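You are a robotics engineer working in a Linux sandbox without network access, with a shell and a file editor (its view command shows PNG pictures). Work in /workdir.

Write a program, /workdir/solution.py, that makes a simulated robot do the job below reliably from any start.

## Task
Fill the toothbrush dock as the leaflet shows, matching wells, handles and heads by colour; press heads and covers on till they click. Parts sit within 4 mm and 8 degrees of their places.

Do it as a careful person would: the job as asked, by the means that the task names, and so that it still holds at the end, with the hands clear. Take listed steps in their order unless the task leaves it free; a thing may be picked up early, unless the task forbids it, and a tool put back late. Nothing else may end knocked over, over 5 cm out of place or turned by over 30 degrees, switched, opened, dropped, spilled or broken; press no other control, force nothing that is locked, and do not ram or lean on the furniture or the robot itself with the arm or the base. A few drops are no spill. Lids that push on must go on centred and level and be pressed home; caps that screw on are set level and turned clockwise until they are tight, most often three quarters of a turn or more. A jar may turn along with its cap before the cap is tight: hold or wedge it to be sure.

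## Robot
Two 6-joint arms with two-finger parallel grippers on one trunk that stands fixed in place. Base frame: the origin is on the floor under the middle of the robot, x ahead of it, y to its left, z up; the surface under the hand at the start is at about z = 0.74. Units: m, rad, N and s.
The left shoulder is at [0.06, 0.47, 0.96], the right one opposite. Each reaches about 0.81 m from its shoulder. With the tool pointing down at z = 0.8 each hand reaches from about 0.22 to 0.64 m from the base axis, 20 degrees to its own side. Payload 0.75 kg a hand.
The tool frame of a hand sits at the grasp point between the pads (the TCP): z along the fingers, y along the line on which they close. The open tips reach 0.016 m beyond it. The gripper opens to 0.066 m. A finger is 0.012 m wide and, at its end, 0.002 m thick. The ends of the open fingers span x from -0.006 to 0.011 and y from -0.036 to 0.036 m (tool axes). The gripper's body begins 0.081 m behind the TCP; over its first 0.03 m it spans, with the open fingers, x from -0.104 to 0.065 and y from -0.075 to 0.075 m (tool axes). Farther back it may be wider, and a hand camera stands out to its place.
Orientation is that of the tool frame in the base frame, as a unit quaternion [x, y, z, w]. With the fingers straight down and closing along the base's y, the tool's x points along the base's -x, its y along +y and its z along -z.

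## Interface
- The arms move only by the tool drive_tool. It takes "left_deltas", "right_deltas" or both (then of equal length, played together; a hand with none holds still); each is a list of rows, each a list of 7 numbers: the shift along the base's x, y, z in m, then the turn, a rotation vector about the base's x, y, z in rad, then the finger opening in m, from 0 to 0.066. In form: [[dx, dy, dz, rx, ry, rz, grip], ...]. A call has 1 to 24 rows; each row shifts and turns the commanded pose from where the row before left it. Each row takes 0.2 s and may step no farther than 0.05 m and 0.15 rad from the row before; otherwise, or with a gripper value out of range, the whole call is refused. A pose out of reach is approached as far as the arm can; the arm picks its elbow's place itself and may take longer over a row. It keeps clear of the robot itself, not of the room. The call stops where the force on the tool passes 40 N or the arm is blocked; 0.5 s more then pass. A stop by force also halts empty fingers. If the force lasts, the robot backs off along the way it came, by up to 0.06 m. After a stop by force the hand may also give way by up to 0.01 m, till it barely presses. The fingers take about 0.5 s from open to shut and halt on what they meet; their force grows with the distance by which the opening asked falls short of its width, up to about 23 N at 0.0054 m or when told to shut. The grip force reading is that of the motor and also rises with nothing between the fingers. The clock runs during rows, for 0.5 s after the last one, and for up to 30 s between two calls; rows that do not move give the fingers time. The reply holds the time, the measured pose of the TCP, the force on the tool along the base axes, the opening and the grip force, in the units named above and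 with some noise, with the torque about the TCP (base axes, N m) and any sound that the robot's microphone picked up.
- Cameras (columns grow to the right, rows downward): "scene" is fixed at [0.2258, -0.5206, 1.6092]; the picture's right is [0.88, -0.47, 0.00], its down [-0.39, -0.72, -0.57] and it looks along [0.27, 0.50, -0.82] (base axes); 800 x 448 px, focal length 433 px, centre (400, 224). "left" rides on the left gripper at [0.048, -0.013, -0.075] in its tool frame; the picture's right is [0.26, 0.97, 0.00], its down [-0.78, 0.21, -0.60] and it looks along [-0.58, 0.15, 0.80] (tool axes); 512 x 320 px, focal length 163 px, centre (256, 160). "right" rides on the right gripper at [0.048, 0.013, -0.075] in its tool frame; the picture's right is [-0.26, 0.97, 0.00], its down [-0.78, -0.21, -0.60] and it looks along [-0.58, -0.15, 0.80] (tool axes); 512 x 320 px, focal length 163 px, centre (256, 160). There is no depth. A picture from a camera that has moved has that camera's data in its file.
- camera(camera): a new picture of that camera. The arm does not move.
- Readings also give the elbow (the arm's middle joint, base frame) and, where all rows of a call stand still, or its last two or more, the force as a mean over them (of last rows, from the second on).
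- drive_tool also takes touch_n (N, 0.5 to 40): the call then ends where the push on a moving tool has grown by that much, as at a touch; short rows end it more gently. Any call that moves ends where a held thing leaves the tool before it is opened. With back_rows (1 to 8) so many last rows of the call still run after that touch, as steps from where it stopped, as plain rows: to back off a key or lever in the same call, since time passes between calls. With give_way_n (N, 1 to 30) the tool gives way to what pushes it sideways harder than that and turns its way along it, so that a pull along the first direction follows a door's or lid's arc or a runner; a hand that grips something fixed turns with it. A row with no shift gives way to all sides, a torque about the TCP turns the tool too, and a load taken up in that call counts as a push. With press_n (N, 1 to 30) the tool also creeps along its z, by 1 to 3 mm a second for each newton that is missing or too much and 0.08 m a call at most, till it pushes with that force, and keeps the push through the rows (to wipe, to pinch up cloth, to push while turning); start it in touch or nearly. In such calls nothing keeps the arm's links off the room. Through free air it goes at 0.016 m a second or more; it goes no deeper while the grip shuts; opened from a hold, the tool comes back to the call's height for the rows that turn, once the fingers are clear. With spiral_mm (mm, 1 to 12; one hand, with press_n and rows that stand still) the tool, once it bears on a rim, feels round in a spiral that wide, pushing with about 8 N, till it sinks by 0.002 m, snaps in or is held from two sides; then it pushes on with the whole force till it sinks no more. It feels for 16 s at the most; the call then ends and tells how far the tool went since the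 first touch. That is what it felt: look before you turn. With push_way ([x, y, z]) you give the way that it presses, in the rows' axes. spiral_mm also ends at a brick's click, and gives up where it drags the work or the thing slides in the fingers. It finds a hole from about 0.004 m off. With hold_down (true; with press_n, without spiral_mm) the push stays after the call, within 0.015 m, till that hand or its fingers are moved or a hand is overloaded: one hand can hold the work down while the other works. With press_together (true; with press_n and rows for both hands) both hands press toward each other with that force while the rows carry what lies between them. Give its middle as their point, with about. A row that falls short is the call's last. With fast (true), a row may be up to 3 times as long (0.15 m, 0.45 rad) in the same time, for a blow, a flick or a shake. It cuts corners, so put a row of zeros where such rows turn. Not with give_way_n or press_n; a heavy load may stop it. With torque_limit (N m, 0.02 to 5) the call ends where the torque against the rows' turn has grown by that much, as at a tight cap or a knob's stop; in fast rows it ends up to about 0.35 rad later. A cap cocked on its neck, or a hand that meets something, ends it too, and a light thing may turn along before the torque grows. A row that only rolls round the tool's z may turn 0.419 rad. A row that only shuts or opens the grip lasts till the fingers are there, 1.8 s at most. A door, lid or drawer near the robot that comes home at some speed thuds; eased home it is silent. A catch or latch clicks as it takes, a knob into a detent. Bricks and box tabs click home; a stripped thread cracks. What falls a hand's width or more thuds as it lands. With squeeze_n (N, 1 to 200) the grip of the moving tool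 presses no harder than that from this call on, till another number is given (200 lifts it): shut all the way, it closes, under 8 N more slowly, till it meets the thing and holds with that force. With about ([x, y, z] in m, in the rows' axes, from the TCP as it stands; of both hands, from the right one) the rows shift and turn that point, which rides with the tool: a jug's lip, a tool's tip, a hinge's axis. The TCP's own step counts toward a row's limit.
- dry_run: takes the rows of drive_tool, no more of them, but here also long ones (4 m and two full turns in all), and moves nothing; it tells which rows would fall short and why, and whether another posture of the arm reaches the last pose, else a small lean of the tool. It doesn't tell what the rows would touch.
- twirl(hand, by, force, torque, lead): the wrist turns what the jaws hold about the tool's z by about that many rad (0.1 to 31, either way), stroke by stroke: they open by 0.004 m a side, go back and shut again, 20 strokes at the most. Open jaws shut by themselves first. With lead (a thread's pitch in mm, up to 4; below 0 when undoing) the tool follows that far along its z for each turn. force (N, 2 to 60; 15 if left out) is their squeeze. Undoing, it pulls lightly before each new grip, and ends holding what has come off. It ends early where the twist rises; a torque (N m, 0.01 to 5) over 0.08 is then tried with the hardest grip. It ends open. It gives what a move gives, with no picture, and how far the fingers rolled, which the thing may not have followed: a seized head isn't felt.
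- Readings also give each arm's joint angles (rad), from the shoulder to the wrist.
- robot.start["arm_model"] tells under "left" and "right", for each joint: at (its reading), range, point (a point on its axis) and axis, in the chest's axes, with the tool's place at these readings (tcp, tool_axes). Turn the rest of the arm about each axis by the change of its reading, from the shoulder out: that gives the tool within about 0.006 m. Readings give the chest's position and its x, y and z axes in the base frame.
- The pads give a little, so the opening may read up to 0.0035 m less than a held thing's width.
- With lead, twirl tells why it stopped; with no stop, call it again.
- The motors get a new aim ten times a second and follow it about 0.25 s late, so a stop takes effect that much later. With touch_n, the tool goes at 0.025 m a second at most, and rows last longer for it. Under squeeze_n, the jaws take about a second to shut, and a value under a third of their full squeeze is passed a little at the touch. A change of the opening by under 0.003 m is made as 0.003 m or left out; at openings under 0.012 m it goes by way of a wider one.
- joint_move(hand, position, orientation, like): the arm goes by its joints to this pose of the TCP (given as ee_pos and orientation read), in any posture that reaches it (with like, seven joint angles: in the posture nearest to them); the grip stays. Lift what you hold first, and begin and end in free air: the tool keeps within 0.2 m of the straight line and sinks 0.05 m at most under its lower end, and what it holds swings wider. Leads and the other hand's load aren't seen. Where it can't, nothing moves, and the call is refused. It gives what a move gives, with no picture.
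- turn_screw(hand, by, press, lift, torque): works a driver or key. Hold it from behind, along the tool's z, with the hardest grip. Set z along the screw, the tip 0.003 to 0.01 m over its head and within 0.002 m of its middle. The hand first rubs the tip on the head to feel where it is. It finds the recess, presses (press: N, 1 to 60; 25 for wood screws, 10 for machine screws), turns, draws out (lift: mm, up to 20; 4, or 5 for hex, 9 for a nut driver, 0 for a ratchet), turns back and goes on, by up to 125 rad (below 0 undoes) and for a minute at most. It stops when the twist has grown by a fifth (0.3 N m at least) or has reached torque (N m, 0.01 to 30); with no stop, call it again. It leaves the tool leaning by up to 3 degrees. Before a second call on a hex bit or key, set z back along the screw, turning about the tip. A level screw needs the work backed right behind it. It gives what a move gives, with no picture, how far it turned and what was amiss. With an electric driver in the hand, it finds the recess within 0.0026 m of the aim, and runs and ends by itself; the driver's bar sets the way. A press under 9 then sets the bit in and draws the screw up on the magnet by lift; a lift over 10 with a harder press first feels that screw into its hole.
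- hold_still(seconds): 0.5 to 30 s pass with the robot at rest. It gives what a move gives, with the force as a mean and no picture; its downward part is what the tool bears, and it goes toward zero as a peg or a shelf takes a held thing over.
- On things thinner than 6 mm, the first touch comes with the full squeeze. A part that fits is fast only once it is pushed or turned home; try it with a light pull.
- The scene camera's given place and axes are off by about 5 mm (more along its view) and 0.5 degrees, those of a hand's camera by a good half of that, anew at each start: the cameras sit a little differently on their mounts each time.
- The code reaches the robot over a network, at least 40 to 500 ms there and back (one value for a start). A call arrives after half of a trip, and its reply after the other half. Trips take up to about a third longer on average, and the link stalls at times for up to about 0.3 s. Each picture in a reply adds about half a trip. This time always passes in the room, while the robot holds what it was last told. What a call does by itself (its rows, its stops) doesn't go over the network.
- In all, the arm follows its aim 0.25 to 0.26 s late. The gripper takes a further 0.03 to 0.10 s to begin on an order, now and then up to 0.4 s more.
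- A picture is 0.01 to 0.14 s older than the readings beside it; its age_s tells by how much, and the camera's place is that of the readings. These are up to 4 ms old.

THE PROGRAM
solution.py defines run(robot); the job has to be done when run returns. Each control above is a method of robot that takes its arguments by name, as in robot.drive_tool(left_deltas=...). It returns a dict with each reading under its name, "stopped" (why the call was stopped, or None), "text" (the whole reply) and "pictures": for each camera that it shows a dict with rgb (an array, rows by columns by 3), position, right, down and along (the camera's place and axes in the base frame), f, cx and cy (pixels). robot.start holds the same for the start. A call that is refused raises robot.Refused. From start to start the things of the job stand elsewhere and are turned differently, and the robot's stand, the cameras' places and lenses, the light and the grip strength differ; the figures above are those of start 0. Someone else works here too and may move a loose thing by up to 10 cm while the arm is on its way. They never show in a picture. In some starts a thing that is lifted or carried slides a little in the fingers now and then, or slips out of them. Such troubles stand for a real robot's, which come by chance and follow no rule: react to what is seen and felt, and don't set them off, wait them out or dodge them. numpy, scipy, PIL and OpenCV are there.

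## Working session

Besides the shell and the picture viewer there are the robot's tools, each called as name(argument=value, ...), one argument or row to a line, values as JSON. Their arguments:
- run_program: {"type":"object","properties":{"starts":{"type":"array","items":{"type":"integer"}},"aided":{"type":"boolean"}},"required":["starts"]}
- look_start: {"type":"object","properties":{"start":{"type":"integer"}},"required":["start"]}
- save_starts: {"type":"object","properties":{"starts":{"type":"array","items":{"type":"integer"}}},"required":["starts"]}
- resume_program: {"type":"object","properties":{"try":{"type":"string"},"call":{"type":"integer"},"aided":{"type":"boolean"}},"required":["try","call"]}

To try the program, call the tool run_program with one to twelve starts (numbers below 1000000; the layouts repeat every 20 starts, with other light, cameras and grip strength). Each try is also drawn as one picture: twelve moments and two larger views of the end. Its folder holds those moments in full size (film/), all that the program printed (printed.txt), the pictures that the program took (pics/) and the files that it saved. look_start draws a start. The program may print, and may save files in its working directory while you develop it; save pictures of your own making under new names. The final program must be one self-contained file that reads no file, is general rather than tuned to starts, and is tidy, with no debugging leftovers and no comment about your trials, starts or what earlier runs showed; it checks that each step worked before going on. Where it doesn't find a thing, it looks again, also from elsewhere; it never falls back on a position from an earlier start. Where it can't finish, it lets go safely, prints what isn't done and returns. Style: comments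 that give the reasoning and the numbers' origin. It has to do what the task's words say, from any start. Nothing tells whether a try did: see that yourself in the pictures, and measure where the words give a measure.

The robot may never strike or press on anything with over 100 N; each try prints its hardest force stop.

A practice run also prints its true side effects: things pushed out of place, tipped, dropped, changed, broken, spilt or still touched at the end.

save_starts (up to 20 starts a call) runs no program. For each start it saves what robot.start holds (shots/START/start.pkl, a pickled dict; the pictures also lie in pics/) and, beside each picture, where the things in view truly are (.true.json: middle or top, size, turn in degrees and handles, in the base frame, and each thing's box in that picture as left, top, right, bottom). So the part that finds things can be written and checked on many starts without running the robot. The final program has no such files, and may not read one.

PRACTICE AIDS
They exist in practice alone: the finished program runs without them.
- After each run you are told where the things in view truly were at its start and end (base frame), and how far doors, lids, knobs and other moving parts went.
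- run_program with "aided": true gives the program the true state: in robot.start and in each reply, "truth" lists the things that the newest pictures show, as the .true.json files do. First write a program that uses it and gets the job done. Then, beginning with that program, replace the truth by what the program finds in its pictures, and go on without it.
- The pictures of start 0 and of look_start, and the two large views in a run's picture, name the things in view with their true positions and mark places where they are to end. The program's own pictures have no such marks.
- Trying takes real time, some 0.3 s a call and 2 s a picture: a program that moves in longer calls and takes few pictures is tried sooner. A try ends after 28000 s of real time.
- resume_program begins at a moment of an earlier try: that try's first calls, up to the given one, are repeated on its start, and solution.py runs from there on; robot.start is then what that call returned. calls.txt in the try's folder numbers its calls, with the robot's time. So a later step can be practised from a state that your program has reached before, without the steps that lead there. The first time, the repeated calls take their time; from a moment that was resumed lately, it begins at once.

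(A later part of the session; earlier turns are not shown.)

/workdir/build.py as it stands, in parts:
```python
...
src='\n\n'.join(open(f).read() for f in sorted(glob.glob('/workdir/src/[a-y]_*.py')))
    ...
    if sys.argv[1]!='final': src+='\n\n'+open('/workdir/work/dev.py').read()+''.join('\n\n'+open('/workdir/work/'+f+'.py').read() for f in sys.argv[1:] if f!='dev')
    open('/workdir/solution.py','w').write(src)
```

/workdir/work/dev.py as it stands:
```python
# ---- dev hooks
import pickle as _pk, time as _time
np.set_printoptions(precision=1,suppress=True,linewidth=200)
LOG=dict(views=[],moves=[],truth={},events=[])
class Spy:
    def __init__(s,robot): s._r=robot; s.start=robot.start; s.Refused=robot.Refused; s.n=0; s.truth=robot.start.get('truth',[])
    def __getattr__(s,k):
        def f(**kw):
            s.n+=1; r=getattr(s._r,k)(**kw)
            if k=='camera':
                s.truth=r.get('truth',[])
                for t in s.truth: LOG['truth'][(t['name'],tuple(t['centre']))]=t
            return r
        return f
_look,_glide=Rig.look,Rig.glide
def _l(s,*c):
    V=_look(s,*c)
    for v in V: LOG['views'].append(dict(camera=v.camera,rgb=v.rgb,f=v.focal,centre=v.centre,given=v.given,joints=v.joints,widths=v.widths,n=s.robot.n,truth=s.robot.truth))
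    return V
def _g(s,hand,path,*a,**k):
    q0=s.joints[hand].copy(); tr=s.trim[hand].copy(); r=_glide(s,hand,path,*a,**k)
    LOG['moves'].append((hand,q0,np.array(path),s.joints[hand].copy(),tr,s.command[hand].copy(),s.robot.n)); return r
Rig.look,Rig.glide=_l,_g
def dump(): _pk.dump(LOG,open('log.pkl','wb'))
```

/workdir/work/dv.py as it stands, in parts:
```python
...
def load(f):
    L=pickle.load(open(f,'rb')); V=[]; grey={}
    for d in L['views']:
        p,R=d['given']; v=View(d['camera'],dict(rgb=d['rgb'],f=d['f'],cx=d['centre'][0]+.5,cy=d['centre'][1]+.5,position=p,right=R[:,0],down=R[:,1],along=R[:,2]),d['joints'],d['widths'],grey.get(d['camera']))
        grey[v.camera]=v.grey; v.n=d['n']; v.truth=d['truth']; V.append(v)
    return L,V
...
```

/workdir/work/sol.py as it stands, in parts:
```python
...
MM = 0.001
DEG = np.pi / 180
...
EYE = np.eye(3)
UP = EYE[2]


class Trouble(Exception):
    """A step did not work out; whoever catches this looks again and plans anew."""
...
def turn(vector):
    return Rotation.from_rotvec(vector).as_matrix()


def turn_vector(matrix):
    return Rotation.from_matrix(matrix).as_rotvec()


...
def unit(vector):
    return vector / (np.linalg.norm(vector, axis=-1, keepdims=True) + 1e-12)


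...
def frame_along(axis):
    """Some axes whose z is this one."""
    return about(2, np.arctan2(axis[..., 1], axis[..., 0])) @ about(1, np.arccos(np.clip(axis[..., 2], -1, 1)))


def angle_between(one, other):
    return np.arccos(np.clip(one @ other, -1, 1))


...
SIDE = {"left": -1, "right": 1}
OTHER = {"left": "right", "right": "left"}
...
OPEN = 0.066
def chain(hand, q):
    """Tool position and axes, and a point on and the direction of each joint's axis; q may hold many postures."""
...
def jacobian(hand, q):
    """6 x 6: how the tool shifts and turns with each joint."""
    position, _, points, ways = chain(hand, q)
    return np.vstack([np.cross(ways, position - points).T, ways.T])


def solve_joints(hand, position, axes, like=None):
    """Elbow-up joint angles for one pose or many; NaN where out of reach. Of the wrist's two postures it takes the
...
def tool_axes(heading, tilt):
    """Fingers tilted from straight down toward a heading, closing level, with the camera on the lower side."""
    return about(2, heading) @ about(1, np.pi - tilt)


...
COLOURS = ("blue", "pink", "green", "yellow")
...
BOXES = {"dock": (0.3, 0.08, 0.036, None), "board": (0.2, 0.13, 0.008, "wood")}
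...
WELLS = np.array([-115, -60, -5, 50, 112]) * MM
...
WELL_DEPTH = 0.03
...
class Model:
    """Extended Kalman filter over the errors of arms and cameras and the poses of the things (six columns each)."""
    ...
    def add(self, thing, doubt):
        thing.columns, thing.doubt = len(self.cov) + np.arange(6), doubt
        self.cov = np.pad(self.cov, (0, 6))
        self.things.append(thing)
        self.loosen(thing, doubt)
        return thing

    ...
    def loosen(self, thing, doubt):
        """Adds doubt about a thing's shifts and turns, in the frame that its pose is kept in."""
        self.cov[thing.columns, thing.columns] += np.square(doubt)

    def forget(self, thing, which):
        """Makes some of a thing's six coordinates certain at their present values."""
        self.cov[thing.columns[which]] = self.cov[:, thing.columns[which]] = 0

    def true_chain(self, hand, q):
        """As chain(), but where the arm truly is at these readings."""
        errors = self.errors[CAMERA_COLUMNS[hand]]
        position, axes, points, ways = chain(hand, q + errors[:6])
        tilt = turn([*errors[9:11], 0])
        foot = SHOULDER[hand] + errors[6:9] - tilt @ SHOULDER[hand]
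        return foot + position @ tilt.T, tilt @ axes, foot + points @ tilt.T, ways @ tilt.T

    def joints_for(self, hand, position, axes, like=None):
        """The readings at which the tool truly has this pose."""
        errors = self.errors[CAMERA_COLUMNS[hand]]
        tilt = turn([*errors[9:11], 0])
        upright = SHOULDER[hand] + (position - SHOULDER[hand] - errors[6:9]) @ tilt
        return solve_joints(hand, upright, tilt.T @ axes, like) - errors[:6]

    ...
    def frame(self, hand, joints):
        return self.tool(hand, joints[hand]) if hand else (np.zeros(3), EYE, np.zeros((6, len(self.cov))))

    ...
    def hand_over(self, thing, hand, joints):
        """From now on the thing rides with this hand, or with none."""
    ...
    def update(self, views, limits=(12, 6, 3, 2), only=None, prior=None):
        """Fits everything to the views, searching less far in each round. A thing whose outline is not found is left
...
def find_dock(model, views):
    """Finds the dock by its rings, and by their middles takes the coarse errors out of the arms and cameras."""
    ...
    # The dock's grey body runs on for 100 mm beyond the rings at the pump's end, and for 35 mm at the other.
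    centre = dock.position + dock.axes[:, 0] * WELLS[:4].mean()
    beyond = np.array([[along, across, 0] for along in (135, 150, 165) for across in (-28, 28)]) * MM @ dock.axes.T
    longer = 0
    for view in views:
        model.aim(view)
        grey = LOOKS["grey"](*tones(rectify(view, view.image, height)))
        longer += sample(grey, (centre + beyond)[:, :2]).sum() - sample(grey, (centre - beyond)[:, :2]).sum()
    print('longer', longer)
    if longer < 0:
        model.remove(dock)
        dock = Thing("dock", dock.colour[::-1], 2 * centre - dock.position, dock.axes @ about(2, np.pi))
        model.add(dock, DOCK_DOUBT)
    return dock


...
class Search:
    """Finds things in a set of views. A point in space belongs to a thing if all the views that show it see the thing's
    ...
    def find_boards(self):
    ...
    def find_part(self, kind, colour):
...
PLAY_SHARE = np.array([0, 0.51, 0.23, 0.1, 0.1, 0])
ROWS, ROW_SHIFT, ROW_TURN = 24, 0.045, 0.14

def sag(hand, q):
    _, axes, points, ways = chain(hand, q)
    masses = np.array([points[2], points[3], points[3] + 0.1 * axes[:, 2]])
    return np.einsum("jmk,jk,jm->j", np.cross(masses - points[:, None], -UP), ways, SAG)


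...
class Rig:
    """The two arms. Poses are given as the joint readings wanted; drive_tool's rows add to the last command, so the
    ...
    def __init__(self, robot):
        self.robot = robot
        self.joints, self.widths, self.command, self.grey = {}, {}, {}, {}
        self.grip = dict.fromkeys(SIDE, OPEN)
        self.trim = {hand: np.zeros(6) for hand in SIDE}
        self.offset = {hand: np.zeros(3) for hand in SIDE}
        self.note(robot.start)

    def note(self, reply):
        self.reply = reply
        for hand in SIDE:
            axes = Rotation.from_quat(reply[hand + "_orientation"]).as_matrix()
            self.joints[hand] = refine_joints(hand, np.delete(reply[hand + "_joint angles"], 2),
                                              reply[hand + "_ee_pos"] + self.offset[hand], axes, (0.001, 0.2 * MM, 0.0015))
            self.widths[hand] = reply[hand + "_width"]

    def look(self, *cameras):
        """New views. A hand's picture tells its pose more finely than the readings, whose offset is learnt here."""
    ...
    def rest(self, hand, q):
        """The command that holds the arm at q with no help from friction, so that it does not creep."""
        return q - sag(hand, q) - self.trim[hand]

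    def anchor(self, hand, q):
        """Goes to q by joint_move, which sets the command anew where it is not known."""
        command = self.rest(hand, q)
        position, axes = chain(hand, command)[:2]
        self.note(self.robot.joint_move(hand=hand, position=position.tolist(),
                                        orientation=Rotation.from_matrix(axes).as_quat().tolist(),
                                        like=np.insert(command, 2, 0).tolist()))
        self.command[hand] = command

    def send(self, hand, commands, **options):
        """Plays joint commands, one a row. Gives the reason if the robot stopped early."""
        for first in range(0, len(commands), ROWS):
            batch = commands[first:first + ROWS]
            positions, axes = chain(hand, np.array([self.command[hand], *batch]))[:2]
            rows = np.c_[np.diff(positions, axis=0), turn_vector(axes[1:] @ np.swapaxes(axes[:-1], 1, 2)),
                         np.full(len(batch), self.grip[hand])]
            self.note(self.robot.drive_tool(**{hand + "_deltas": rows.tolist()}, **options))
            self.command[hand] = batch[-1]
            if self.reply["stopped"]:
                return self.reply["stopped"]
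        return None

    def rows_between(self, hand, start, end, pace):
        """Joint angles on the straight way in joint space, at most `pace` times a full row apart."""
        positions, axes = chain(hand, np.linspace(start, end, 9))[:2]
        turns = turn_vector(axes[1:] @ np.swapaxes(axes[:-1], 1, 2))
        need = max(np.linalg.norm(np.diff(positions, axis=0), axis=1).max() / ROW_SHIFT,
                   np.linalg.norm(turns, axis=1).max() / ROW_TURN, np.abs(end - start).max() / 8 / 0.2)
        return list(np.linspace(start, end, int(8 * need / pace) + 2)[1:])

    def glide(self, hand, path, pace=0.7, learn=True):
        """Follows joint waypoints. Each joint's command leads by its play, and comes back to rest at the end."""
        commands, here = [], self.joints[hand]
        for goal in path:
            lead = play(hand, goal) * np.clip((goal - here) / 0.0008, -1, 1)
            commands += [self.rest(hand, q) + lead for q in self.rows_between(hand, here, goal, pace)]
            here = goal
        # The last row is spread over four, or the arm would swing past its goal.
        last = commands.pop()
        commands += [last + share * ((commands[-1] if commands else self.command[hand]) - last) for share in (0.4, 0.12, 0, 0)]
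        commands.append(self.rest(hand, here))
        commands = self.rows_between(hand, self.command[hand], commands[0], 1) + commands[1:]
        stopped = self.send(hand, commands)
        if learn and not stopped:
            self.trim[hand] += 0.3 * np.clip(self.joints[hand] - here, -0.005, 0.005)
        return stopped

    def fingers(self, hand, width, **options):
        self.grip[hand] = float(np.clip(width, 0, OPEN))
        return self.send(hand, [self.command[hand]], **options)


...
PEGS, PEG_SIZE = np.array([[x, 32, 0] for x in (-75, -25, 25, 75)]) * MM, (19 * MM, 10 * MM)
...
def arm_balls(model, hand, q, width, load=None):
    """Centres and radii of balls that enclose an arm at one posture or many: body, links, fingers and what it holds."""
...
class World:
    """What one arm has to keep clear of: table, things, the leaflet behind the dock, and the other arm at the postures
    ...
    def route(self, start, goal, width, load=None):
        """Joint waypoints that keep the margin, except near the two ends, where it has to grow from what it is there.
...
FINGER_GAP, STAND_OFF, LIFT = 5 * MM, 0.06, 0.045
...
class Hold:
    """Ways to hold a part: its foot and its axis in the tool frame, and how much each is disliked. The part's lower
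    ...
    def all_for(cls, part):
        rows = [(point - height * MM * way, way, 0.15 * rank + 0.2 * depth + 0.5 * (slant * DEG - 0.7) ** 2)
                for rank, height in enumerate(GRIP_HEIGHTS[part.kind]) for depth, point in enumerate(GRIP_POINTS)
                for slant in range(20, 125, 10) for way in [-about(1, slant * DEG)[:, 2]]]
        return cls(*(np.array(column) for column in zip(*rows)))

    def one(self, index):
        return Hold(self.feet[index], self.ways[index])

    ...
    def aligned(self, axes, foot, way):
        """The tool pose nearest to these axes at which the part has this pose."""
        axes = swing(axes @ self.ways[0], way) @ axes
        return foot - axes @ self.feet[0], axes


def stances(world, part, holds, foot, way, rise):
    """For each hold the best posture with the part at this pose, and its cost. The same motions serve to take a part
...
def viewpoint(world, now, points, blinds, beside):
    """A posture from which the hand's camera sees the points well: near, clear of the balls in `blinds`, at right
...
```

```bash
cd /workdir/work && head -24 ../runs/010_start14/printed.txt | cut -c1-130; cat > t20.py <<'E'
from dv import *
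R=pickle.load(open('../runs/010_start14/R.pkl','rb'))[:-3]
D=np.array([c-q+sag('right',q) for _,c,q,F,_ in R]); T=np.array([-jacobian('right',q).T@F for _,c,q,F,_ in R])
for j in range(6):
    A=np.c_[D[:,j],np.ones(len(D))]; x=np.linalg.lstsq(A,T[:,j],rcond=None)[0]; print(j,x,'res',(A@x-T[:,j]).std().round(3),'range',T[:,j].min().round(2),T[:,j].max().round(2), 'inv',1/np.polyfit(T[:,j],D[:,j],1)[0])
E
python3 t20.py
```

```text
free cmd [ 505.4 -480.2  829.4] at [ 500.7 -478.5  820.6] [ 0.5  0.4  0.1  0.   0.1 -0. ] None
touch cmd [ 505.8 -480.1  760.8] at [ 499.9 -482.8  760. ] [-12.8   1.5  18.5   0.1   0.2   0. ] None
[0, 0, -5] cmd [ 497.  -483.4  761. ] at [ 499.6 -482.5  760.3] [ 2.2  0.1  4.9  0.  -0.1  0.1] None
[0, 0, -10] cmd [ 488.1 -483.8  753.5] at [ 499.2 -483.   760.1] [ 7.9  0.4  5.8  0.1 -0.1 -0. ] None
[0, 0, -20] cmd [ 470.  -484.5  739.3] at [ 497.2 -483.   760. ] [13.   2.1 12.5 -0.  -0.3  0.1] None
[0, 4, -20] cmd [ 470.8 -468.2  739.5] at [ 496.8 -482.8  760. ] [12.8 -4.1 13.4 -0.1 -0.1  0. ] None
[0, -4, -20] cmd [ 468.4 -500.8  739. ] at [ 496.5 -483.4  759.8] [13.   6.5 14.4  0.1 -0.3  0. ] None
[4, 0, -20] cmd [ 480.9 -483.5  745.5] at [ 496.5 -483.   759.8] [ 3.3  0.5 15.4  0.  -0.2 -0. ] None
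[-4, 0, -20] cmd [ 458.8 -485.6  733.4] at [ 494.9 -483.   759.9] [17.2  2.2 15.2  0.1 -0.4  0.1] None
[0, 0, -30] cmd [ 451.2 -485.3  726.2] at [ 494.6 -483.2  759.9] [17.7  2.7 20.   0.1 -0.6  0.1] None
[0, 0, -10] cmd [ 488.1 -483.8  753.5] at [ 494.6 -482.8  759.9] [-0.5  1.6 12.3  0.   0.1  0. ] None
[0, 0, 0] cmd [ 505.6 -483.   768.8] at [ 497.7 -482.1  761.5] [-2.9  0.1  1.2 -0.   0.1 -0. ] None
free cmd [ 625.5 -479.4  834.1] at [ 619.2 -480.7  820.1] [-0.7 -0.2 -1.6  0.1 -0.   0. ] None
touch cmd [ 626.7 -479.7  765.8] at [ 624.7 -471.6  758.4] [3.7 2.5 2.  0.1 0.  0.1] None
[0, 0, -5] cmd [ 624.  -470.3  761.2] at [ 624.7 -471.8  758.3] [ 4.1 -0.2  2.8 -0.  -0.1  0. ] None
[0, 0, -10] cmd [ 616.4 -469.4  750.2] at [ 624.5 -471.7  758.4] [ 9.6 -1.   6.2 -0.1 -0.2 -0.1] None
[0, 0, -20] cmd [ 600.5 -467.7  728.9] at [ 622.9 -471.8  758.1] [13.7 -1.6 15.1 -0.1 -0.3 -0. ] None
[0, 4, -20] cmd [ 600.1 -436.7  728.2] at [ 622.5 -471.5  758.2] [11.2 -8.9 15.6 -0.3 -0.3 -0.1] None
[0, -4, -20] cmd [ 599.  -498.6  729.6] at [ 621.8 -472.3  757.8] [11.9  6.  15.8  0.2 -0.2  0. ] None
[4, 0, -20] cmd [ 606.6 -466.8  734.5] at [ 621.9 -472.1  757.8] [ 2.4 -0.8 18.3 -0.1 -0.1 -0.1] None
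[-4, 0, -20] cmd [ 594.2 -468.7  723.4] at [ 621.4 -472.   758.1] [16.7 -1.4 15.6 -0.  -0.3 -0. ] None
[0, 0, -30] cmd [ 583.6 -466.1  708.5] at [ 621.1 -472.2  757.7] [17.9 -1.5 25.8 -0.1 -0.4 -0.1] None
[0, 0, -10] cmd [ 616.4 -469.4  750.2] at [ 620.6 -471.9  758. ] [-0.4 -1.3 11.1  0.  -0.   0.1] None
[0, 0, 0] cmd [ 631.3 -471.2  772.5] at [ 623.2 -472.3  760.5] [-2.3 -0.1  0.3  0.1  0.   0. ] None
0 [78.65 -0.09] res 0.47 range -3.44 5.08 inv 87.92832350436703
1 [238.58  -0.62] res 0.673 range -0.95 18.27 inv 243.90324415728645
2 [213.4    0.12] res 0.555 range -1.24 14.93 inv 216.6744810106648
3 [12.41  0.02] res 0.63 range -1.23 2.03 inv 54.708108204678126
4 [96.1   0.14] res 0.376 range -0.99 5.59 inv 101.69585161023217
5 [ 0.08 -0.01] res 0.057 range -0.19 0.11 inv 75.10615200820027
```

```bash
cd /workdir && python3 - <<'E'
import re
d=open('src/d_search.py').read()
d=d.replace("    print('longer', longer)\n","")
d=re.sub(r"(\n +)print\((.*)\)\n",r"\1dbg(\2)  #dev\n",d)
open('src/d_search.py','w').write(d)
a=open('src/a_geometry.py').read()
a=a.replace('UP = EYE[2]\n','UP = EYE[2]\ndbg = say = lambda *a: None  #dev\n')
open('src/a_geometry.py','w').write(a)
e=open('src/e_motion.py').read()
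e=e.replace('''ROWS, ROW_SHIFT''','''# The joints' stiffness (N m per rad), from the force readings while pressing on the table.
STIFFNESS = np.array([85, 240, 215, 50, 100, 50])
ROWS, ROW_SHIFT''')
e=e.replace('''        self.grip = dict.fromkeys(SIDE, OPEN)
''','''        self.grip = dict.fromkeys(SIDE, OPEN)
        self.adrift = set(SIDE)
        self.clicks = 0
''')
e=e.replace('''        self.reply = reply
''','''        self.reply = reply
        self.clicks += "click" in reply["text"].lower()
''')
e=e.replace('''        self.command[hand] = command

''','''        self.command[hand] = command
        if self.reply["stopped"]:
            self.halted(hand)
        self.adrift.discard(hand)

    def halted(self, hand):
        """After a stop the command is not known; the force on the tool tells it roughly, till the next anchor()."""
        q, load = self.joints[hand], np.r_[self.reply[hand + "_contact_force"], self.reply[hand + "_ft_torque"]]
        self.command[hand] = q - sag(hand, q) - load @ jacobian(hand, q) / STIFFNESS
        self.adrift.add(hand)
        raise Trouble(f"the {hand} arm was stopped: {self.reply['stopped']}")

''')
e=e.replace('''"""Plays joint commands, one a row. Gives the reason if the robot stopped early."""''','''"""Plays joint commands, one a row."""''')
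e=e.replace('''                return self.reply["stopped"]
        return None
''','''                self.halted(hand)
''')
e=e.replace('''        stopped = self.send(hand, commands)
        if learn and not stopped:
''','''        self.send(hand, commands)
        if learn:
''').replace('''        return stopped

''','''
    def push(self, hand, q, point, force):
        """Leans from the posture q on what the tool touches at `point`. The arm is several times stiffer one way than
        another, so press_n or a command straight down would push sideways about as hard as down and drag the dock;
        here each joint is led on by just the torque that this force needs."""
        lever = point - chain(hand, q)[0]
        command = self.rest(hand, q) + np.r_[force, np.cross(lever, force)] @ jacobian(hand, q) / STIFFNESS
        self.send(hand, self.rows_between(hand, self.command[hand], command, 0.12) + [command])

''').replace("        return self.send(hand, [self.command[hand]], **options)","        self.send(hand, [self.command[hand]], **options)")
open('src/e_motion.py','w').write(e)
b=open('build.py').read()
b=b.replace("    open('/workdir/solution.py'","    else: src=''.join(l for l in src.splitlines(True) if not l.rstrip().endswith('#dev'))\n    open('/workdir/solution.py'")
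open('build.py','w').write(b)
E
cat > src/g_job.py <<'E'
# ---------------------------------------------------------------- the job

# Poses of the right hand (x, y, z, heading and tilt in degrees; the left one mirrors them) from which the two cameras
# see the whole table from several sides, and the pose in which it waits.
SURVEY = ((0.33, -0.39, 0.99, 80, -5), (0.36, -0.57, 0.99, 80, 15), (0.59, -0.51, 1.0, 110, 5), (0.57, -0.37, 0.99, 110, -5),
          (0.52, -0.26, 0.99, 80, -5), (0.44, -0.1, 0.99, 35, -5), (0.47, -0.14, 0.99, -50, -5), (0.3, -0.15, 1.0, 10, 40))
PARK = (0.27, -0.5, 1.05, 0, 10)
# Heights of a part's foot over its seat (mm): the first is just clear of what it goes into or onto. The arm goes down
# from one to the next and checks that it got there, so that a part on a rim is never pushed more than 4 mm.
STAGES = {"handle": (35, 26, 3), "pump": (35, 26, 3), "head": (23, 15, 6), "cover": (82, 73, 13, 6)}
# Heights on a handle at which its head and its cover sit.
SEAT_HEIGHT = {"head": 120.5 * MM, "cover": 111.7 * MM}
WITHIN = np.r_[[3 * MM] * 3, [0.03] * 3]


def stance(hand, x, y, z, heading, tilt):
    return solve_joints(hand, np.array([x, y * SIDE[hand], z]), tool_axes(heading * SIDE[hand] * DEG, tilt * DEG))


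class Job:
    def __init__(self, robot):
        self.rig, self.model = Rig(robot), Model()

    def things(self, kind, colour=None):
        return [thing for thing in self.model.things if thing.kind == kind and colour in (None, thing.colour)]

    def held(self, hand):
        return next((thing for thing in self.model.things if thing.hand == hand), None)

    def pose(self, thing):
        """Foot and axis of a part in the base frame."""
        position, axes, _ = self.model.pose(thing, self.rig.joints)
        return position, axes[:, 2]

    def tool(self, hand):
        return self.model.true_chain(hand, self.rig.joints[hand])[:2]

    def seat(self, kind, carrier, colour):
        """Foot and axis of a part in its place."""
        if kind in SEAT_HEIGHT:
            return carrier.position + SEAT_HEIGHT[kind] * carrier.axes[:, 2], carrier.axes[:, 2]
        well = WELLS[carrier.colour.index(colour) if kind == "handle" else 4]
        return carrier.position + carrier.axes @ [well, 0, BOXES["dock"][2] - WELL_DEPTH], UP

    # ------------------------------------------------------------ moving

    def travel(self, hand, goal):
        if hand in self.rig.adrift:
            self.rig.anchor(hand, self.rig.joints[hand])
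        world = World(self.model, hand, [self.rig.joints[OTHER[hand]]])
        self.rig.glide(hand, world.route(self.rig.joints[hand], goal, self.rig.widths[hand], self.held(hand)))

    def slide(self, hand, position, axes, stride=12 * MM, learn=False):
        """Moves the tool straight to a true pose, by `stride` a row."""
        start, turned = self.tool(hand)
        shares = np.linspace(0, 1, int(np.linalg.norm(position - start) / stride) + 2)[1:, None]
        path = self.model.joints_for(hand, start + shares * (position - start),
                                     turn(shares * turn_vector(axes @ turned.T)) @ turned, self.rig.joints[hand])
        if np.isnan(path).any():
            raise Trouble(f"the {hand} hand cannot reach")
        self.rig.glide(hand, path, learn=learn)

    def settle(self, hand, hold, foot, way, tolerance):
        """Brings the hand to where a part so held has this pose. Every new command ends about 1 mm off at random, so
        it tries till the miss across the part's axis is within the tolerance, which eases as it goes."""
        goal = hold.aligned(self.tool(hand)[1], foot, way)
        for attempt in range(8):
            position, axes = self.tool(hand)
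            miss = position + axes @ hold.feet[0] - foot
            dbg('    settle', miss * 1e3)  #dev
            if np.linalg.norm(np.cross(miss, way)) < tolerance * (1 + 0.15 * attempt) and abs(miss @ way) < 2 * MM:
                return
            self.slide(hand, *goal, learn=True)
        raise Trouble(f"the {hand} hand does not get to its place")

    # ------------------------------------------------------------ looking

    def survey(self):
        model, views = self.model, []
        for hand in SIDE:
            self.rig.anchor(hand, stance(hand, *PARK))
        views += self.rig.look("scene")
        for hand in SIDE:
            for pose in SURVEY:
                self.travel(hand, stance(hand, *pose))
                views += self.rig.look(hand)
            self.travel(hand, stance(hand, *PARK))
        prior = model.errors, model.cov[:40, :40].copy()
        if not find_dock(model, views):
            raise Trouble("the dock is not in sight")
        model.update(views, (10, 6, 3, 2))
        search = Search(model, views)
        search.find_boards()
        for colour in COLOURS:
            search.find_part("handle", colour)
        model.update(views, (4, 3, 2), prior=prior)
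        search.find_part("pump", None)
        for colour in COLOURS:
            search.find_part("head", colour)
        for _ in COLOURS:
            search.find_part("cover", None)
        model.update(views, (4, 3, 2), prior=prior)
        for board in self.things("board"):
            # The pegs stand in a row across the board from the heads.
            spots = np.reshape([(head.position - board.position) @ board.axes for head in self.things("head")], (-1, 3))
            across = spots[(np.abs(spots) < [0.1, 0.065, 0.02]).all(1), 1]
            if len(across):
                board.pegs = PEGS * [1, -np.sign(across.mean()), 1]

    def inspect(self, things, *cameras):
        """Fits these things to new pictures; raises Trouble if one of them is not where it was."""
        model = self.model
        for thing in model.things:
            model.loosen(thing, np.array([0.3 * MM, 0.3 * MM, 0, 0, 0, 0.002]))
        views = self.rig.look(*cameras)
        support = model.update(views, (8, 4, 2))
        self.views = views  #dev
        say('  look', *[f'{thing} {support[thing].astype(int)}' for thing in things])  #dev
        for thing in things:
            fits, due = support[thing]
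            if fits < 0.3 * due:
                raise Trouble(f"the {thing} is not where it was")

    # ------------------------------------------------------------ handling

    def plan(self, part, foot, way):
        """The hand, hold and postures with which the part is best taken and set at this pose."""
        holds, options = Hold.all_for(part), []
        for hand in SIDE:
            there, q_there = stances(World(self.model, hand, ignore=part), part, holds, foot, way, STAGES[part.kind][0] * MM)
            if np.isfinite(there).any():
                here, q_here = stances(World(self.model, hand, ignore=part), part, holds, *self.pose(part), LIFT)
                best = (here + there + holds.cost).argmin()
                options.append((here[best] + there[best] + holds.cost[best], hand, holds.one(best), q_here[best], q_there[best]))
        return min(options, key=lambda option: option[0], default=(np.inf,))

    def watch(self, hand, points, postures):
        """Puts the idle hand where it sees the points from the side and is clear of the other's postures."""
        worker = OTHER[hand]
        position, axes = self.model.true_chain(worker, postures[-1])[:2]
        q = viewpoint(World(self.model, hand, postures), self.rig.joints[hand], points,
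                      arm_balls(self.model, worker, postures[-1], 0.03), axes[:, 2] - axes[:, 0])
        self.travel(hand, stance(hand, *PARK) if q is None else q)

    def take(self, hand, part, hold, q):
        rig, model = self.rig, self.model
        position, axes = model.true_chain(hand, q)[:2]
        self.travel(hand, model.joints_for(hand, position - STAND_OFF * axes[:, 2], axes, q))
        model.loosen(part, WITHIN * [1, 1, 0.1, 0.1, 0.1, 1])
        self.inspect([part], hand, "scene")
        rig.fingers(hand, 2 * (part.radius + FINGER_GAP))
        self.slide(hand, *hold.aligned(axes, *self.pose(part)))
        self.settle(hand, hold, *self.pose(part), 1.5 * MM)
        rig.fingers(hand, 0)
        say('  width %.1f' % (rig.widths[hand] * 1e3))  #dev
        model.hand_over(part, hand, rig.joints)
        # The pads centre the part and turn it square to them.
        part.position[1] = 0
        part.axes = frame_along(unit(part.axes[:, 2] * [1, 0, 1]))
        model.forget(part, slice(None))
        model.loosen(part, [2 * MM, 0.4 * MM, 2 * MM, 0.015, 0.05, 0.015])
        position, axes = self.tool(hand)
        self.slide(hand, position + LIFT * UP, axes, 8 * MM)

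    def let_go(self, hand):
        part, rig = self.held(hand), self.rig
        rig.push(hand, rig.joints[hand], self.tool(hand)[0], 0 * UP)
        rig.fingers(hand, 2 * (part.radius + FINGER_GAP))
        self.model.hand_over(part, None, rig.joints)
        position, axes = self.tool(hand)
        self.slide(hand, position - STAND_OFF * axes[:, 2], axes)
        rig.fingers(hand, OPEN)

    def fit(self, part, carrier):
        rig, model, stages = self.rig, self.model, np.array(STAGES[part.kind]) * MM
        foot, way = self.seat(part.kind, carrier, part.colour)
        cost, hand, hold, q_here, q_there = self.plan(part, foot, way)
        say(part, hand, 'cost %.2f' % cost, 'slant %.0f' % (angle_between(-hold.ways[0], UP) / DEG), hold.feet[0] * 1e3, 'q', q_there)  #dev
        if not np.isfinite(cost):
            raise Trouble("no plan")
        hover = model.joints_for(hand, *hold.aligned(model.true_chain(hand, q_there)[1], foot + stages[0] * way, way), q_there)
        self.watch(OTHER[hand], foot + np.outer(stages[0] + np.array([-0.015, 0.01, 0.03]), way),
                   [*np.linspace(q_here, hover, 4), q_there, hover])
        self.take(hand, part, hold, q_here)
        axes = model.true_chain(hand, q_there)[1]
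        self.travel(hand, model.joints_for(hand, *hold.aligned(axes, foot + (stages[0] + 0.008) * way, way), q_there))
        for _ in range(2):
            model.loosen(carrier, WITHIN * [0.3, 0.3, 0, 0, 0, 0.1])
            self.inspect([part, carrier], hand, OTHER[hand], "scene")
            self.check(part, carrier)  #dev
            hold = Hold(part.position, part.axes[:, 2])
            foot, way = self.seat(part.kind, carrier, part.colour)
            self.settle(hand, hold, foot + stages[0] * way, way, 0.8 * MM)
        for height in stages[1:]:
            self.slide(hand, *hold.aligned(axes, foot + height * way, way), 4 * MM)
            say('  stage', height * 1e3, (self.pose(part)[0] - foot) * 1e3, np.array(rig.reply[hand + '_contact_force']))  #dev
        q = rig.joints[hand]
        for force in (4, 8, 12, 16, 20, 25, 30) if part.kind in SEAT_HEIGHT else (3, 6):
            clicks = rig.clicks
            rig.push(hand, q, chain(hand, q)[0], -force * way)
            say('  push', force, (self.pose(part)[0] - foot) * 1e3, np.array(rig.reply[hand + '_contact_force']), rig.clicks - clicks)  #dev
            if rig.clicks > clicks:
                say([line for line in rig.reply['text'].split('\n') if 'click' in line])  #dev
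                break
        self.let_go(hand)
        model.loosen(part, WITHIN)
        model.loosen(carrier, WITHIN * [0.3, 0.3, 0, 0, 0, 0.1])
        self.inspect([part, carrier], hand, OTHER[hand], "scene")
        self.check(part, carrier)  #dev
        part.carrier = carrier
E
cat >> work/dev.py <<'E'
_lines=open('debug.txt','w')
def dbg(*a): print(*a,file=_lines,flush=True)
def say(*a): print(*a); dbg(*a)
def _check(s,*things):
    T=list({(t['name'],tuple(t['centre'])):t for v in LOG['views'][-3:] for t in v['truth']}.values())
    for th in things:
        p,a=s.pose(th); c=p+a*(th.length/2 if th.kind not in BOXES else th.solid.half[2])
        cand=[t for t in T if th.kind==t['name'].split()[-1] and (th.colour not in COLOURS or th.colour in t['name'])]
        if cand:
            t=min(cand,key=lambda t:np.linalg.norm(c-t['centre'])); say('   vs truth',th,(c-t['centre'])*1e3,'tilt %.1f/%d'%(angle_between(a,UP)/DEG,t['tilt']),t['foot_top_z'],'hold',th.position*1e3 if th.hand else '')
    LOG['events'].append((len(LOG['views']),_pk.dumps(s.model.__dict__['errors']),[(t.kind,t.colour,t.position.copy(),t.axes.copy(),t.hand) for t in s.model.things]))
Job.check=_check
E
cat > work/p_one.py <<'E'
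def run(robot):
    job=Job(Spy(robot))
    try:
        job.survey(); say(len(job.model.things),'things', job.rig.reply['t'])
        dock=job.things('dock')[0]
        c='green'; h=job.things('handle',c)[0]
        job.fit(h,dock); job.fit(job.things('head',c)[0],h); job.fit(max(job.things('cover'),key=lambda t:t.axes[2,2]),h); job.fit(job.things('pump')[0],dock)
    except Exception:
        import traceback; say(traceback.format_exc()[-700:])
    dump()
E
python3 build.py p_one; cd work; cat > t21.py <<'E'
from dv import *
import sol
m=pickle.load(open('m%s.pkl'%sys.argv[1],'rb'))
for t in m.things: t.pegs=[]
job=Job.__new__(Job); job.model=m
class R: joints={h:stance(h,*PARK) for h in SIDE}
job.rig=R
dock=job.things('dock')[0]
for h in SIDE:
    q=R.joints[h]
    for p in SURVEY: g=stance(h,*p); print(len(World(m,h,[R.joints[OTHER[h]]]).route(q,g,OPEN)),end=' '); q=g
for kind in ('handle','head','cover','pump'):
    for i,p in enumerate(job.things(kind)):
        car=dock if kind in('handle','pump') else job.things('handle')[i]
        foot,way=job.seat(kind,car,p.colour); t0=time.time(); o=job.plan(p,foot,way)
        if np.isfinite(o[0]): print(p,o[1],'%.2f'%o[0],'slant %.0f'%(angle_between(-o[2].ways[0],UP)/DEG),o[2].feet[0]*1e3,o[3],o[4],'%.1fs'%(time.time()-t0))
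        else: print(p,'none')
        p.position,p.axes=foot,EYE
E
OMP_NUM_THREADS=1 python3 t21.py 0
```

```text
1 1 1 1 1 1 1 1 1 1 1 1 1 1 1 1 blue handle left 0.07 slant 20 [31.57  0.   82.87] [ 0.35  0.5   1.68 -0.11  0.59  0.29] [ 0.83  0.61  1.49 -0.01  0.66  0.02] 0.5s
pink handle left 0.09 slant 20 [31.57  0.   82.87] [ 0.18  0.44  1.77  0.05  0.54 -0.09] [ 0.87  0.82  1.08 -0.26  0.94  0.8 ] 0.5s
green handle left 0.24 slant 30 [51.  0. 87.] [ 0.52  0.5   1.68 -0.38  0.45  0.66] [ 0.8   0.86  1.01 -0.13  0.71  0.27] 0.3s
yellow handle left 2.99 slant 40 [65.85  0.   82.81] [ 0.17  0.62  1.53  0.71  1.23 -2.08] [ 0.73  0.98  0.84  0.11  0.59 -0.15] 0.4s
blue head right 0.60 slant 50 [18.05  0.   20.71] [ 0.68  0.59  2.12  0.97 -0.59 -0.54] [ 1.12  0.75  1.21 -0.92  0.63  1.24] 0.4s
pink head right 0.50 slant 50 [18.05  0.   20.71] [ 0.26  0.52  2.34 -0.11 -0.63 -0.03] [ 0.77  0.73  1.25  0.87  0.46 -1.19] 0.3s
green head right 2.45 slant 60 [19.95  0.   18.  ] [ 0.57  0.67  2.15 -0.03 -0.77 -0.05] [ 0.65  0.79  1.26  1.36  0.5  -1.71] 0.2s
yellow head right 0.47 slant 50 [18.05  0.   20.71] [ 0.3   0.55  2.26 -0.41 -0.61  0.1 ] [ 0.64  0.83  1.06  0.69  0.48 -0.96] 0.2s
cover right 1.17 slant 90 [61.5  0.   8.5] [ 0.51  0.83  1.27  0.02  1.01 -1.29] [ 0.93  0.74  1.67 -0.14 -0.88  0.03] 0.7s
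cover right 1.83 slant 100 [48.8   0.    0.51] [ 0.64  0.89  1.16  0.05  1.05 -1.29] [ 0.81  0.89  1.56 -0.25 -1.11  0.09] 0.4s
cover right 1.02 slant 90 [61.5  0.   8.5] [0.72 0.8  1.34 0.01 0.95 0.29] [ 0.79  0.79  1.56 -0.05 -0.81 -0.03] 0.3s
cover right 1.09 slant 90 [61.5  0.   8.5] [0.22 0.47 2.02 0.03 0.61 1.72] [ 0.68  0.84  1.46 -0.22 -0.77  0.1 ] 0.2s
pump none
```

run_program(
  starts=[14],
  aided=true,
)

```text
start 14: the program ran to its end; ended at 236 s after 141 calls; force stops 0; side effects: none; picture: runs/011_start14/film.png
truly, at the start (base frame, m): toothbrush dock middle [0.494, 0.015, 0.758], turned -35.0 degrees; blue toothbrush handle middle [0.565, 0.321, 0.817], turned -94.0 degrees; pink toothbrush handle middle [0.571, 0.392, 0.817], turned -94.0 degrees; green toothbrush handle middle [0.56, 0.249, 0.817], turned -94.0 degrees; yellow toothbrush handle middle [0.497, 0.29, 0.817], turned -94.0 degrees; toothpaste pump middle [0.51, 0.413, 0.811], turned 113.0 degrees; blue brush head middle [0.491, -0.219, 0.782], turned -99.0 degrees; brush cover middle [0.562, -0.18, 0.79], turned -99.0 degrees; pink brush head middle [0.475, -0.318, 0.782], turned -99.0 degrees; brush cover middle [0.554, -0.23, 0.79], turned -99.0 degrees; green brush head middle [0.499, -0.17, 0.782], turned -99.0 degrees; brush cover middle [0.346, -0.164, 0.753], turned 153.0 degrees; yellow brush head middle [0.483, -0.269, 0.782], turned -99.0 degrees; brush cover middle [0.393, -0.08, 0.753], turned 124.0 degrees; brush head board middle [0.519, -0.249, 0.749], turned -99.0 degrees
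truly, at the end (base frame, m): toothbrush dock middle [0.494, 0.015, 0.758], turned -35.0 degrees; blue toothbrush handle middle [0.565, 0.321, 0.817], turned -94.0 degrees; pink toothbrush handle middle [0.571, 0.392, 0.817], turned -94.0 degrees; green toothbrush handle middle [0.489, 0.018, 0.821], turned -126.0 degrees; yellow toothbrush handle middle [0.497, 0.29, 0.817], turned -94.0 degrees; toothpaste pump middle [0.51, 0.413, 0.811], turned 113.0 degrees; blue brush head middle [0.49, -0.221, 0.782], turned -99.0 degrees; brush cover middle [0.489, 0.018, 0.906], turned -139.0 degrees; pink brush head middle [0.475, -0.32, 0.782], turned -99.0 degrees; brush cover middle [0.553, -0.23, 0.79], turned -99.0 degrees; green brush head middle [0.489, 0.018, 0.907], turned -21.0 degrees; brush cover middle [0.346, -0.164, 0.753], turned 153.0 degrees; yellow brush head middle [0.482, -0.27, 0.782], turned -99.0 degrees; brush cover middle [0.393, -0.08, 0.753], turned 124.0 degrees; brush head board middle [0.518, -0.25, 0.749], turned -99.0 degrees; handle board middle [0.532, 0.323, 0.744], turned -94.0 degrees
 [109 169]
   vs truth green head [-1.8  1.5 -0.3] tilt 0.9/2 [0.894, 0.962] hold [13.3 -0.2 24.4]
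   vs truth green handle [-1.7  2.   0.4] tilt 0.8/0 [0.752, 0.891] hold 
  stage 15.0 [-1.3 -0.2 13.7] [-2.  -1.1 -0.7]
  stage 6.0 [ 0.1  1.2 10.4] [1.7 1.1 2.3]
  push 4 [ 0.9  1.2 10.2] [3.2 3.9 4.7] 0
  push 8 [-1.  -0.8  6.9] [-1.  -0.5  4. ] 0
  push 12 [-1.5 -1.4  5.3] [-1.4 -1.1  7.8] 0
  push 16 [-1.6 -1.6  4.3] [ 1.5  1.7 12.6] 0
  push 20 [-2.  -2.2  0.1] [ 2.6  2.4 14.7] 0
  push 25 [-2.8 -3.4 -0.4] [-0.5 -0.9 19.6] 0
  push 30 [-3.1 -3.3 -1.5] [ 0.6 -0.8 22.6] 0
  look green head [ 79 112] green handle [103 162]
   vs truth green head [-2.   1.6 -0. ] tilt 0.2/0 [0.873, 0.941] hold 
   vs truth green handle [-2.4  2.2  0.4] tilt 0.8/0 [0.752, 0.891] hold 
cover right cost 0.16 slant 40 [39.8  0.  47.4] q [0.8 0.7 1.2 0.  0.6 0. ]
  look cover [44 66]
  width 24.4
  look cover [111 159] green handle [49 82]
   vs truth cover [-3.5  1.7 -1.1] tilt 1.6/1 [0.953, 1.038] hold [37.9 -0.1 49.4]
   vs truth green handle [-2.3  2.3  0.4] tilt 0.7/0 [0.752, 0.891] hold 
  look cover [111 164] green handle [48 82]
   vs truth cover [-2.4  1.5 -0.7] tilt 0.5/0 [0.946, 1.03] hold [38.  -0.1 49.3]
   vs truth green handle [-2.3  2.4  0.4] tilt 0.7/0 [0.752, 0.891] hold 
  stage 73.0 [-1.1 -0.1 74.1] [ 1.1  1.6 -0.3]
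  stage 13.000000000000002 [-1.1 -0.1 13.4] [-0.5  0.6 -1. ]
  stage 6.0 [-0.9 -0.3  6. ] [-0.3 -0.5 -1.3]
  push 4 [-2.3 -1.7  2.9] [0.4 0.4 1.2] 0
  push 8 [-3.1 -2.7  1.1] [-1.3 -1.8  4.3] 0
  push 12 [-2.5 -2.6  0.6] [1.3 0.4 9.3] 0
  push 16 [-2.8 -3.2  0.4] [ 0.5  0.3 11.5] 0
  push 20 [-2.9 -3.  -0.4] [ 1.7  1.7 17.9] 0
  push 25 [-3.  -3.2 -0.6] [ 1.2  2.  22.2] 0
  push 30 [-3.  -3.4 -1. ] [ 1.4  1.9 26. ] 0
  look cover [117 160] green handle [ 67 111]
   vs truth cover [-2.7  1.2 -0.5] tilt 0.6/0 [0.864, 0.948] hold 
   vs truth green handle [-1.6  1.8  0.4] tilt 0.8/0 [0.752, 0.891] hold 
pump right cost inf slant 20 [29.2  0.  76.3] q [0.6 nan nan nan nan nan]
Traceback (most recent call last):
  File "solution.py", line 1517, in run
    job.fit(h,dock); job.fit(job.things('head',c)[0],h); job.fit(max(job.things('cover'),key=lambda t:t.axes[2,2]),h); job.fit(job.things('pump')[0],dock)
                                                                                                                       ~~~~~~~^^^^^^^^^^^^^^^^^^^^^^^^^^^^
  File "solution.py", line 1440, in fit
    raise Trouble("no plan")
<run_path>.Trouble: no plan
```

```bash
cd /workdir/runs/011_start14 && head -32 printed.txt | cut -c1-170; ls; tail -70 calls.txt | tr '\n' ';' | cut -c1-1500
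```

```text
16 things 70.9
green handle left cost 0.07 slant 30 [45.   0.  76.6] q [0.8 0.8 1.2 0.1 0.6 0. ]
  look green handle [230 245]
  width 25.4
  look green handle [199 278] dock [162 232]
   vs truth green handle [-2.4  1.9  0.1] tilt 0.2/0 [0.785, 0.924] hold [45.4  0.4 78.7]
   vs truth dock [-2.6  1.4 -0. ] tilt 0.0/0 [0.74, 0.776] hold 
  look green handle [192 288] dock [173 248]
   vs truth green handle [-2.3  1.6  0.5] tilt 0.1/1 [0.779, 0.919] hold [45.3  0.4 78.8]
   vs truth dock [-2.6  1.5 -0. ] tilt 0.0/0 [0.74, 0.776] hold 
  stage 26.000000000000004 [ 1.3  0.8 26.7] [-0.4 -0.4 -1.1]
  stage 3.0 [ 2.2 -0.5  6.6] [-0.7  1.2 -0.2]
  push 3 [ 2.5 -0.3  6.6] [ 1.1 -2.1  0.9] 0
  push 6 [ 2.4 -0.2  6.5] [ 1.8 -1.4  5. ] 0
  look green handle [185 249] dock [198 283]
   vs truth green handle [-1.6  2.1  0.4] tilt 0.7/0 [0.752, 0.891] hold 
   vs truth dock [-2.5  1.4 -0. ] tilt 0.0/0 [0.74, 0.776] hold 
green head right cost 0.50 slant 30 [13.  0. 25.] q [ 0.8  0.8  1.   0.   0.8 -0. ]
  look green head [76 91]
  width 13.7
  look green head [ 54 100] green handle [109 166]
   vs truth green head [-1.9  2.2  0.5] tilt 0.3/1 [0.903, 0.971] hold [13.4 -0.2 24.5]
   vs truth green handle [-1.8  1.9  0.3] tilt 0.7/0 [0.752, 0.891] hold 
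  look green head [53 98] green handle [109 169]
   vs truth green head [-1.8  1.5 -0.3] tilt 0.9/2 [0.894, 0.962] hold [13.3 -0.2 24.4]
   vs truth green handle [-1.7  2.   0.4] tilt 0.8/0 [0.752, 0.891] hold 
  stage 15.0 [-1.3 -0.2 13.7] [-2.  -1.1 -0.7]
  stage 6.0 [ 0.1  1.2 10.4] [1.7 1.1 2.3]
  push 4 [ 0.9  1.2 10.2] [3.2 3.9 4.7] 0
  push 8 [-1.  -0.8  6.9] [-1.  -0.5  4. ] 0
  push 12 [-1.5 -1.4  5.3] [-1.4 -1.1  7.8] 0
  push 16 [-1.6 -1.6  4.3] [ 1.5  1.7 12.6] 0
calls.txt
debug.txt
film
film.png
log.pkl
pics
printed.txt
solution.py
72 141.0 s drive_tool;73 141.1 s camera;74 141.2 s camera;75 142.9 s drive_tool;76 145.4 s drive_tool;77 146.4 s drive_tool;78 149.0 s drive_tool;79 154.0 s drive_tool;80 154.1 s camera;81 154.1 s camera;82 154.2 s camera;83 156.1 s drive_tool;84 157.7 s drive_tool;85 157.8 s camera;86 157.8 s camera;87 157.9 s camera;88 159.9 s drive_tool;89 161.4 s drive_tool;90 163.0 s drive_tool;91 164.8 s drive_tool;92 166.6 s drive_tool;93 167.7 s drive_tool;94 169.1 s drive_tool;95 170.5 s drive_tool;96 171.9 s drive_tool;97 173.3 s drive_tool;98 174.6 s drive_tool;99 176.0 s drive_tool;100 179.4 s drive_tool;101 180.3 s drive_tool;102 182.7 s drive_tool;103 184.2 s drive_tool;104 184.2 s camera;105 184.3 s camera;106 184.4 s camera;107 187.7 s drive_tool;108 191.9 s drive_tool;109 191.9 s camera;110 192.1 s camera;111 193.3 s drive_tool;112 195.6 s drive_tool;113 196.6 s drive_tool;114 199.1 s drive_tool;115 203.4 s drive_tool;116 203.4 s camera;117 203.5 s camera;118 203.6 s camera;119 205.5 s drive_tool;120 207.1 s drive_tool;121 208.6 s drive_tool;122 208.7 s camera;123 208.8 s camera;124 208.9 s camera;125 211.2 s drive_tool;126 215.7 s drive_tool;127 217.5 s drive_tool;128 218.8 s drive_tool;129 220.2 s drive_tool;130 221.6 s drive_tool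;131 222.9 s drive_tool;132 224.3 s drive_tool;133 225.7 s drive_tool;134 227.0 s drive_tool;135 230.8 s drive_tool;136 231.8 s drive_tool;137 234.3 s drive_tool;138 235.3 s drive_tool;139 235.4 s camera;140 235.5 s camera;141 235.6 s camera;
```

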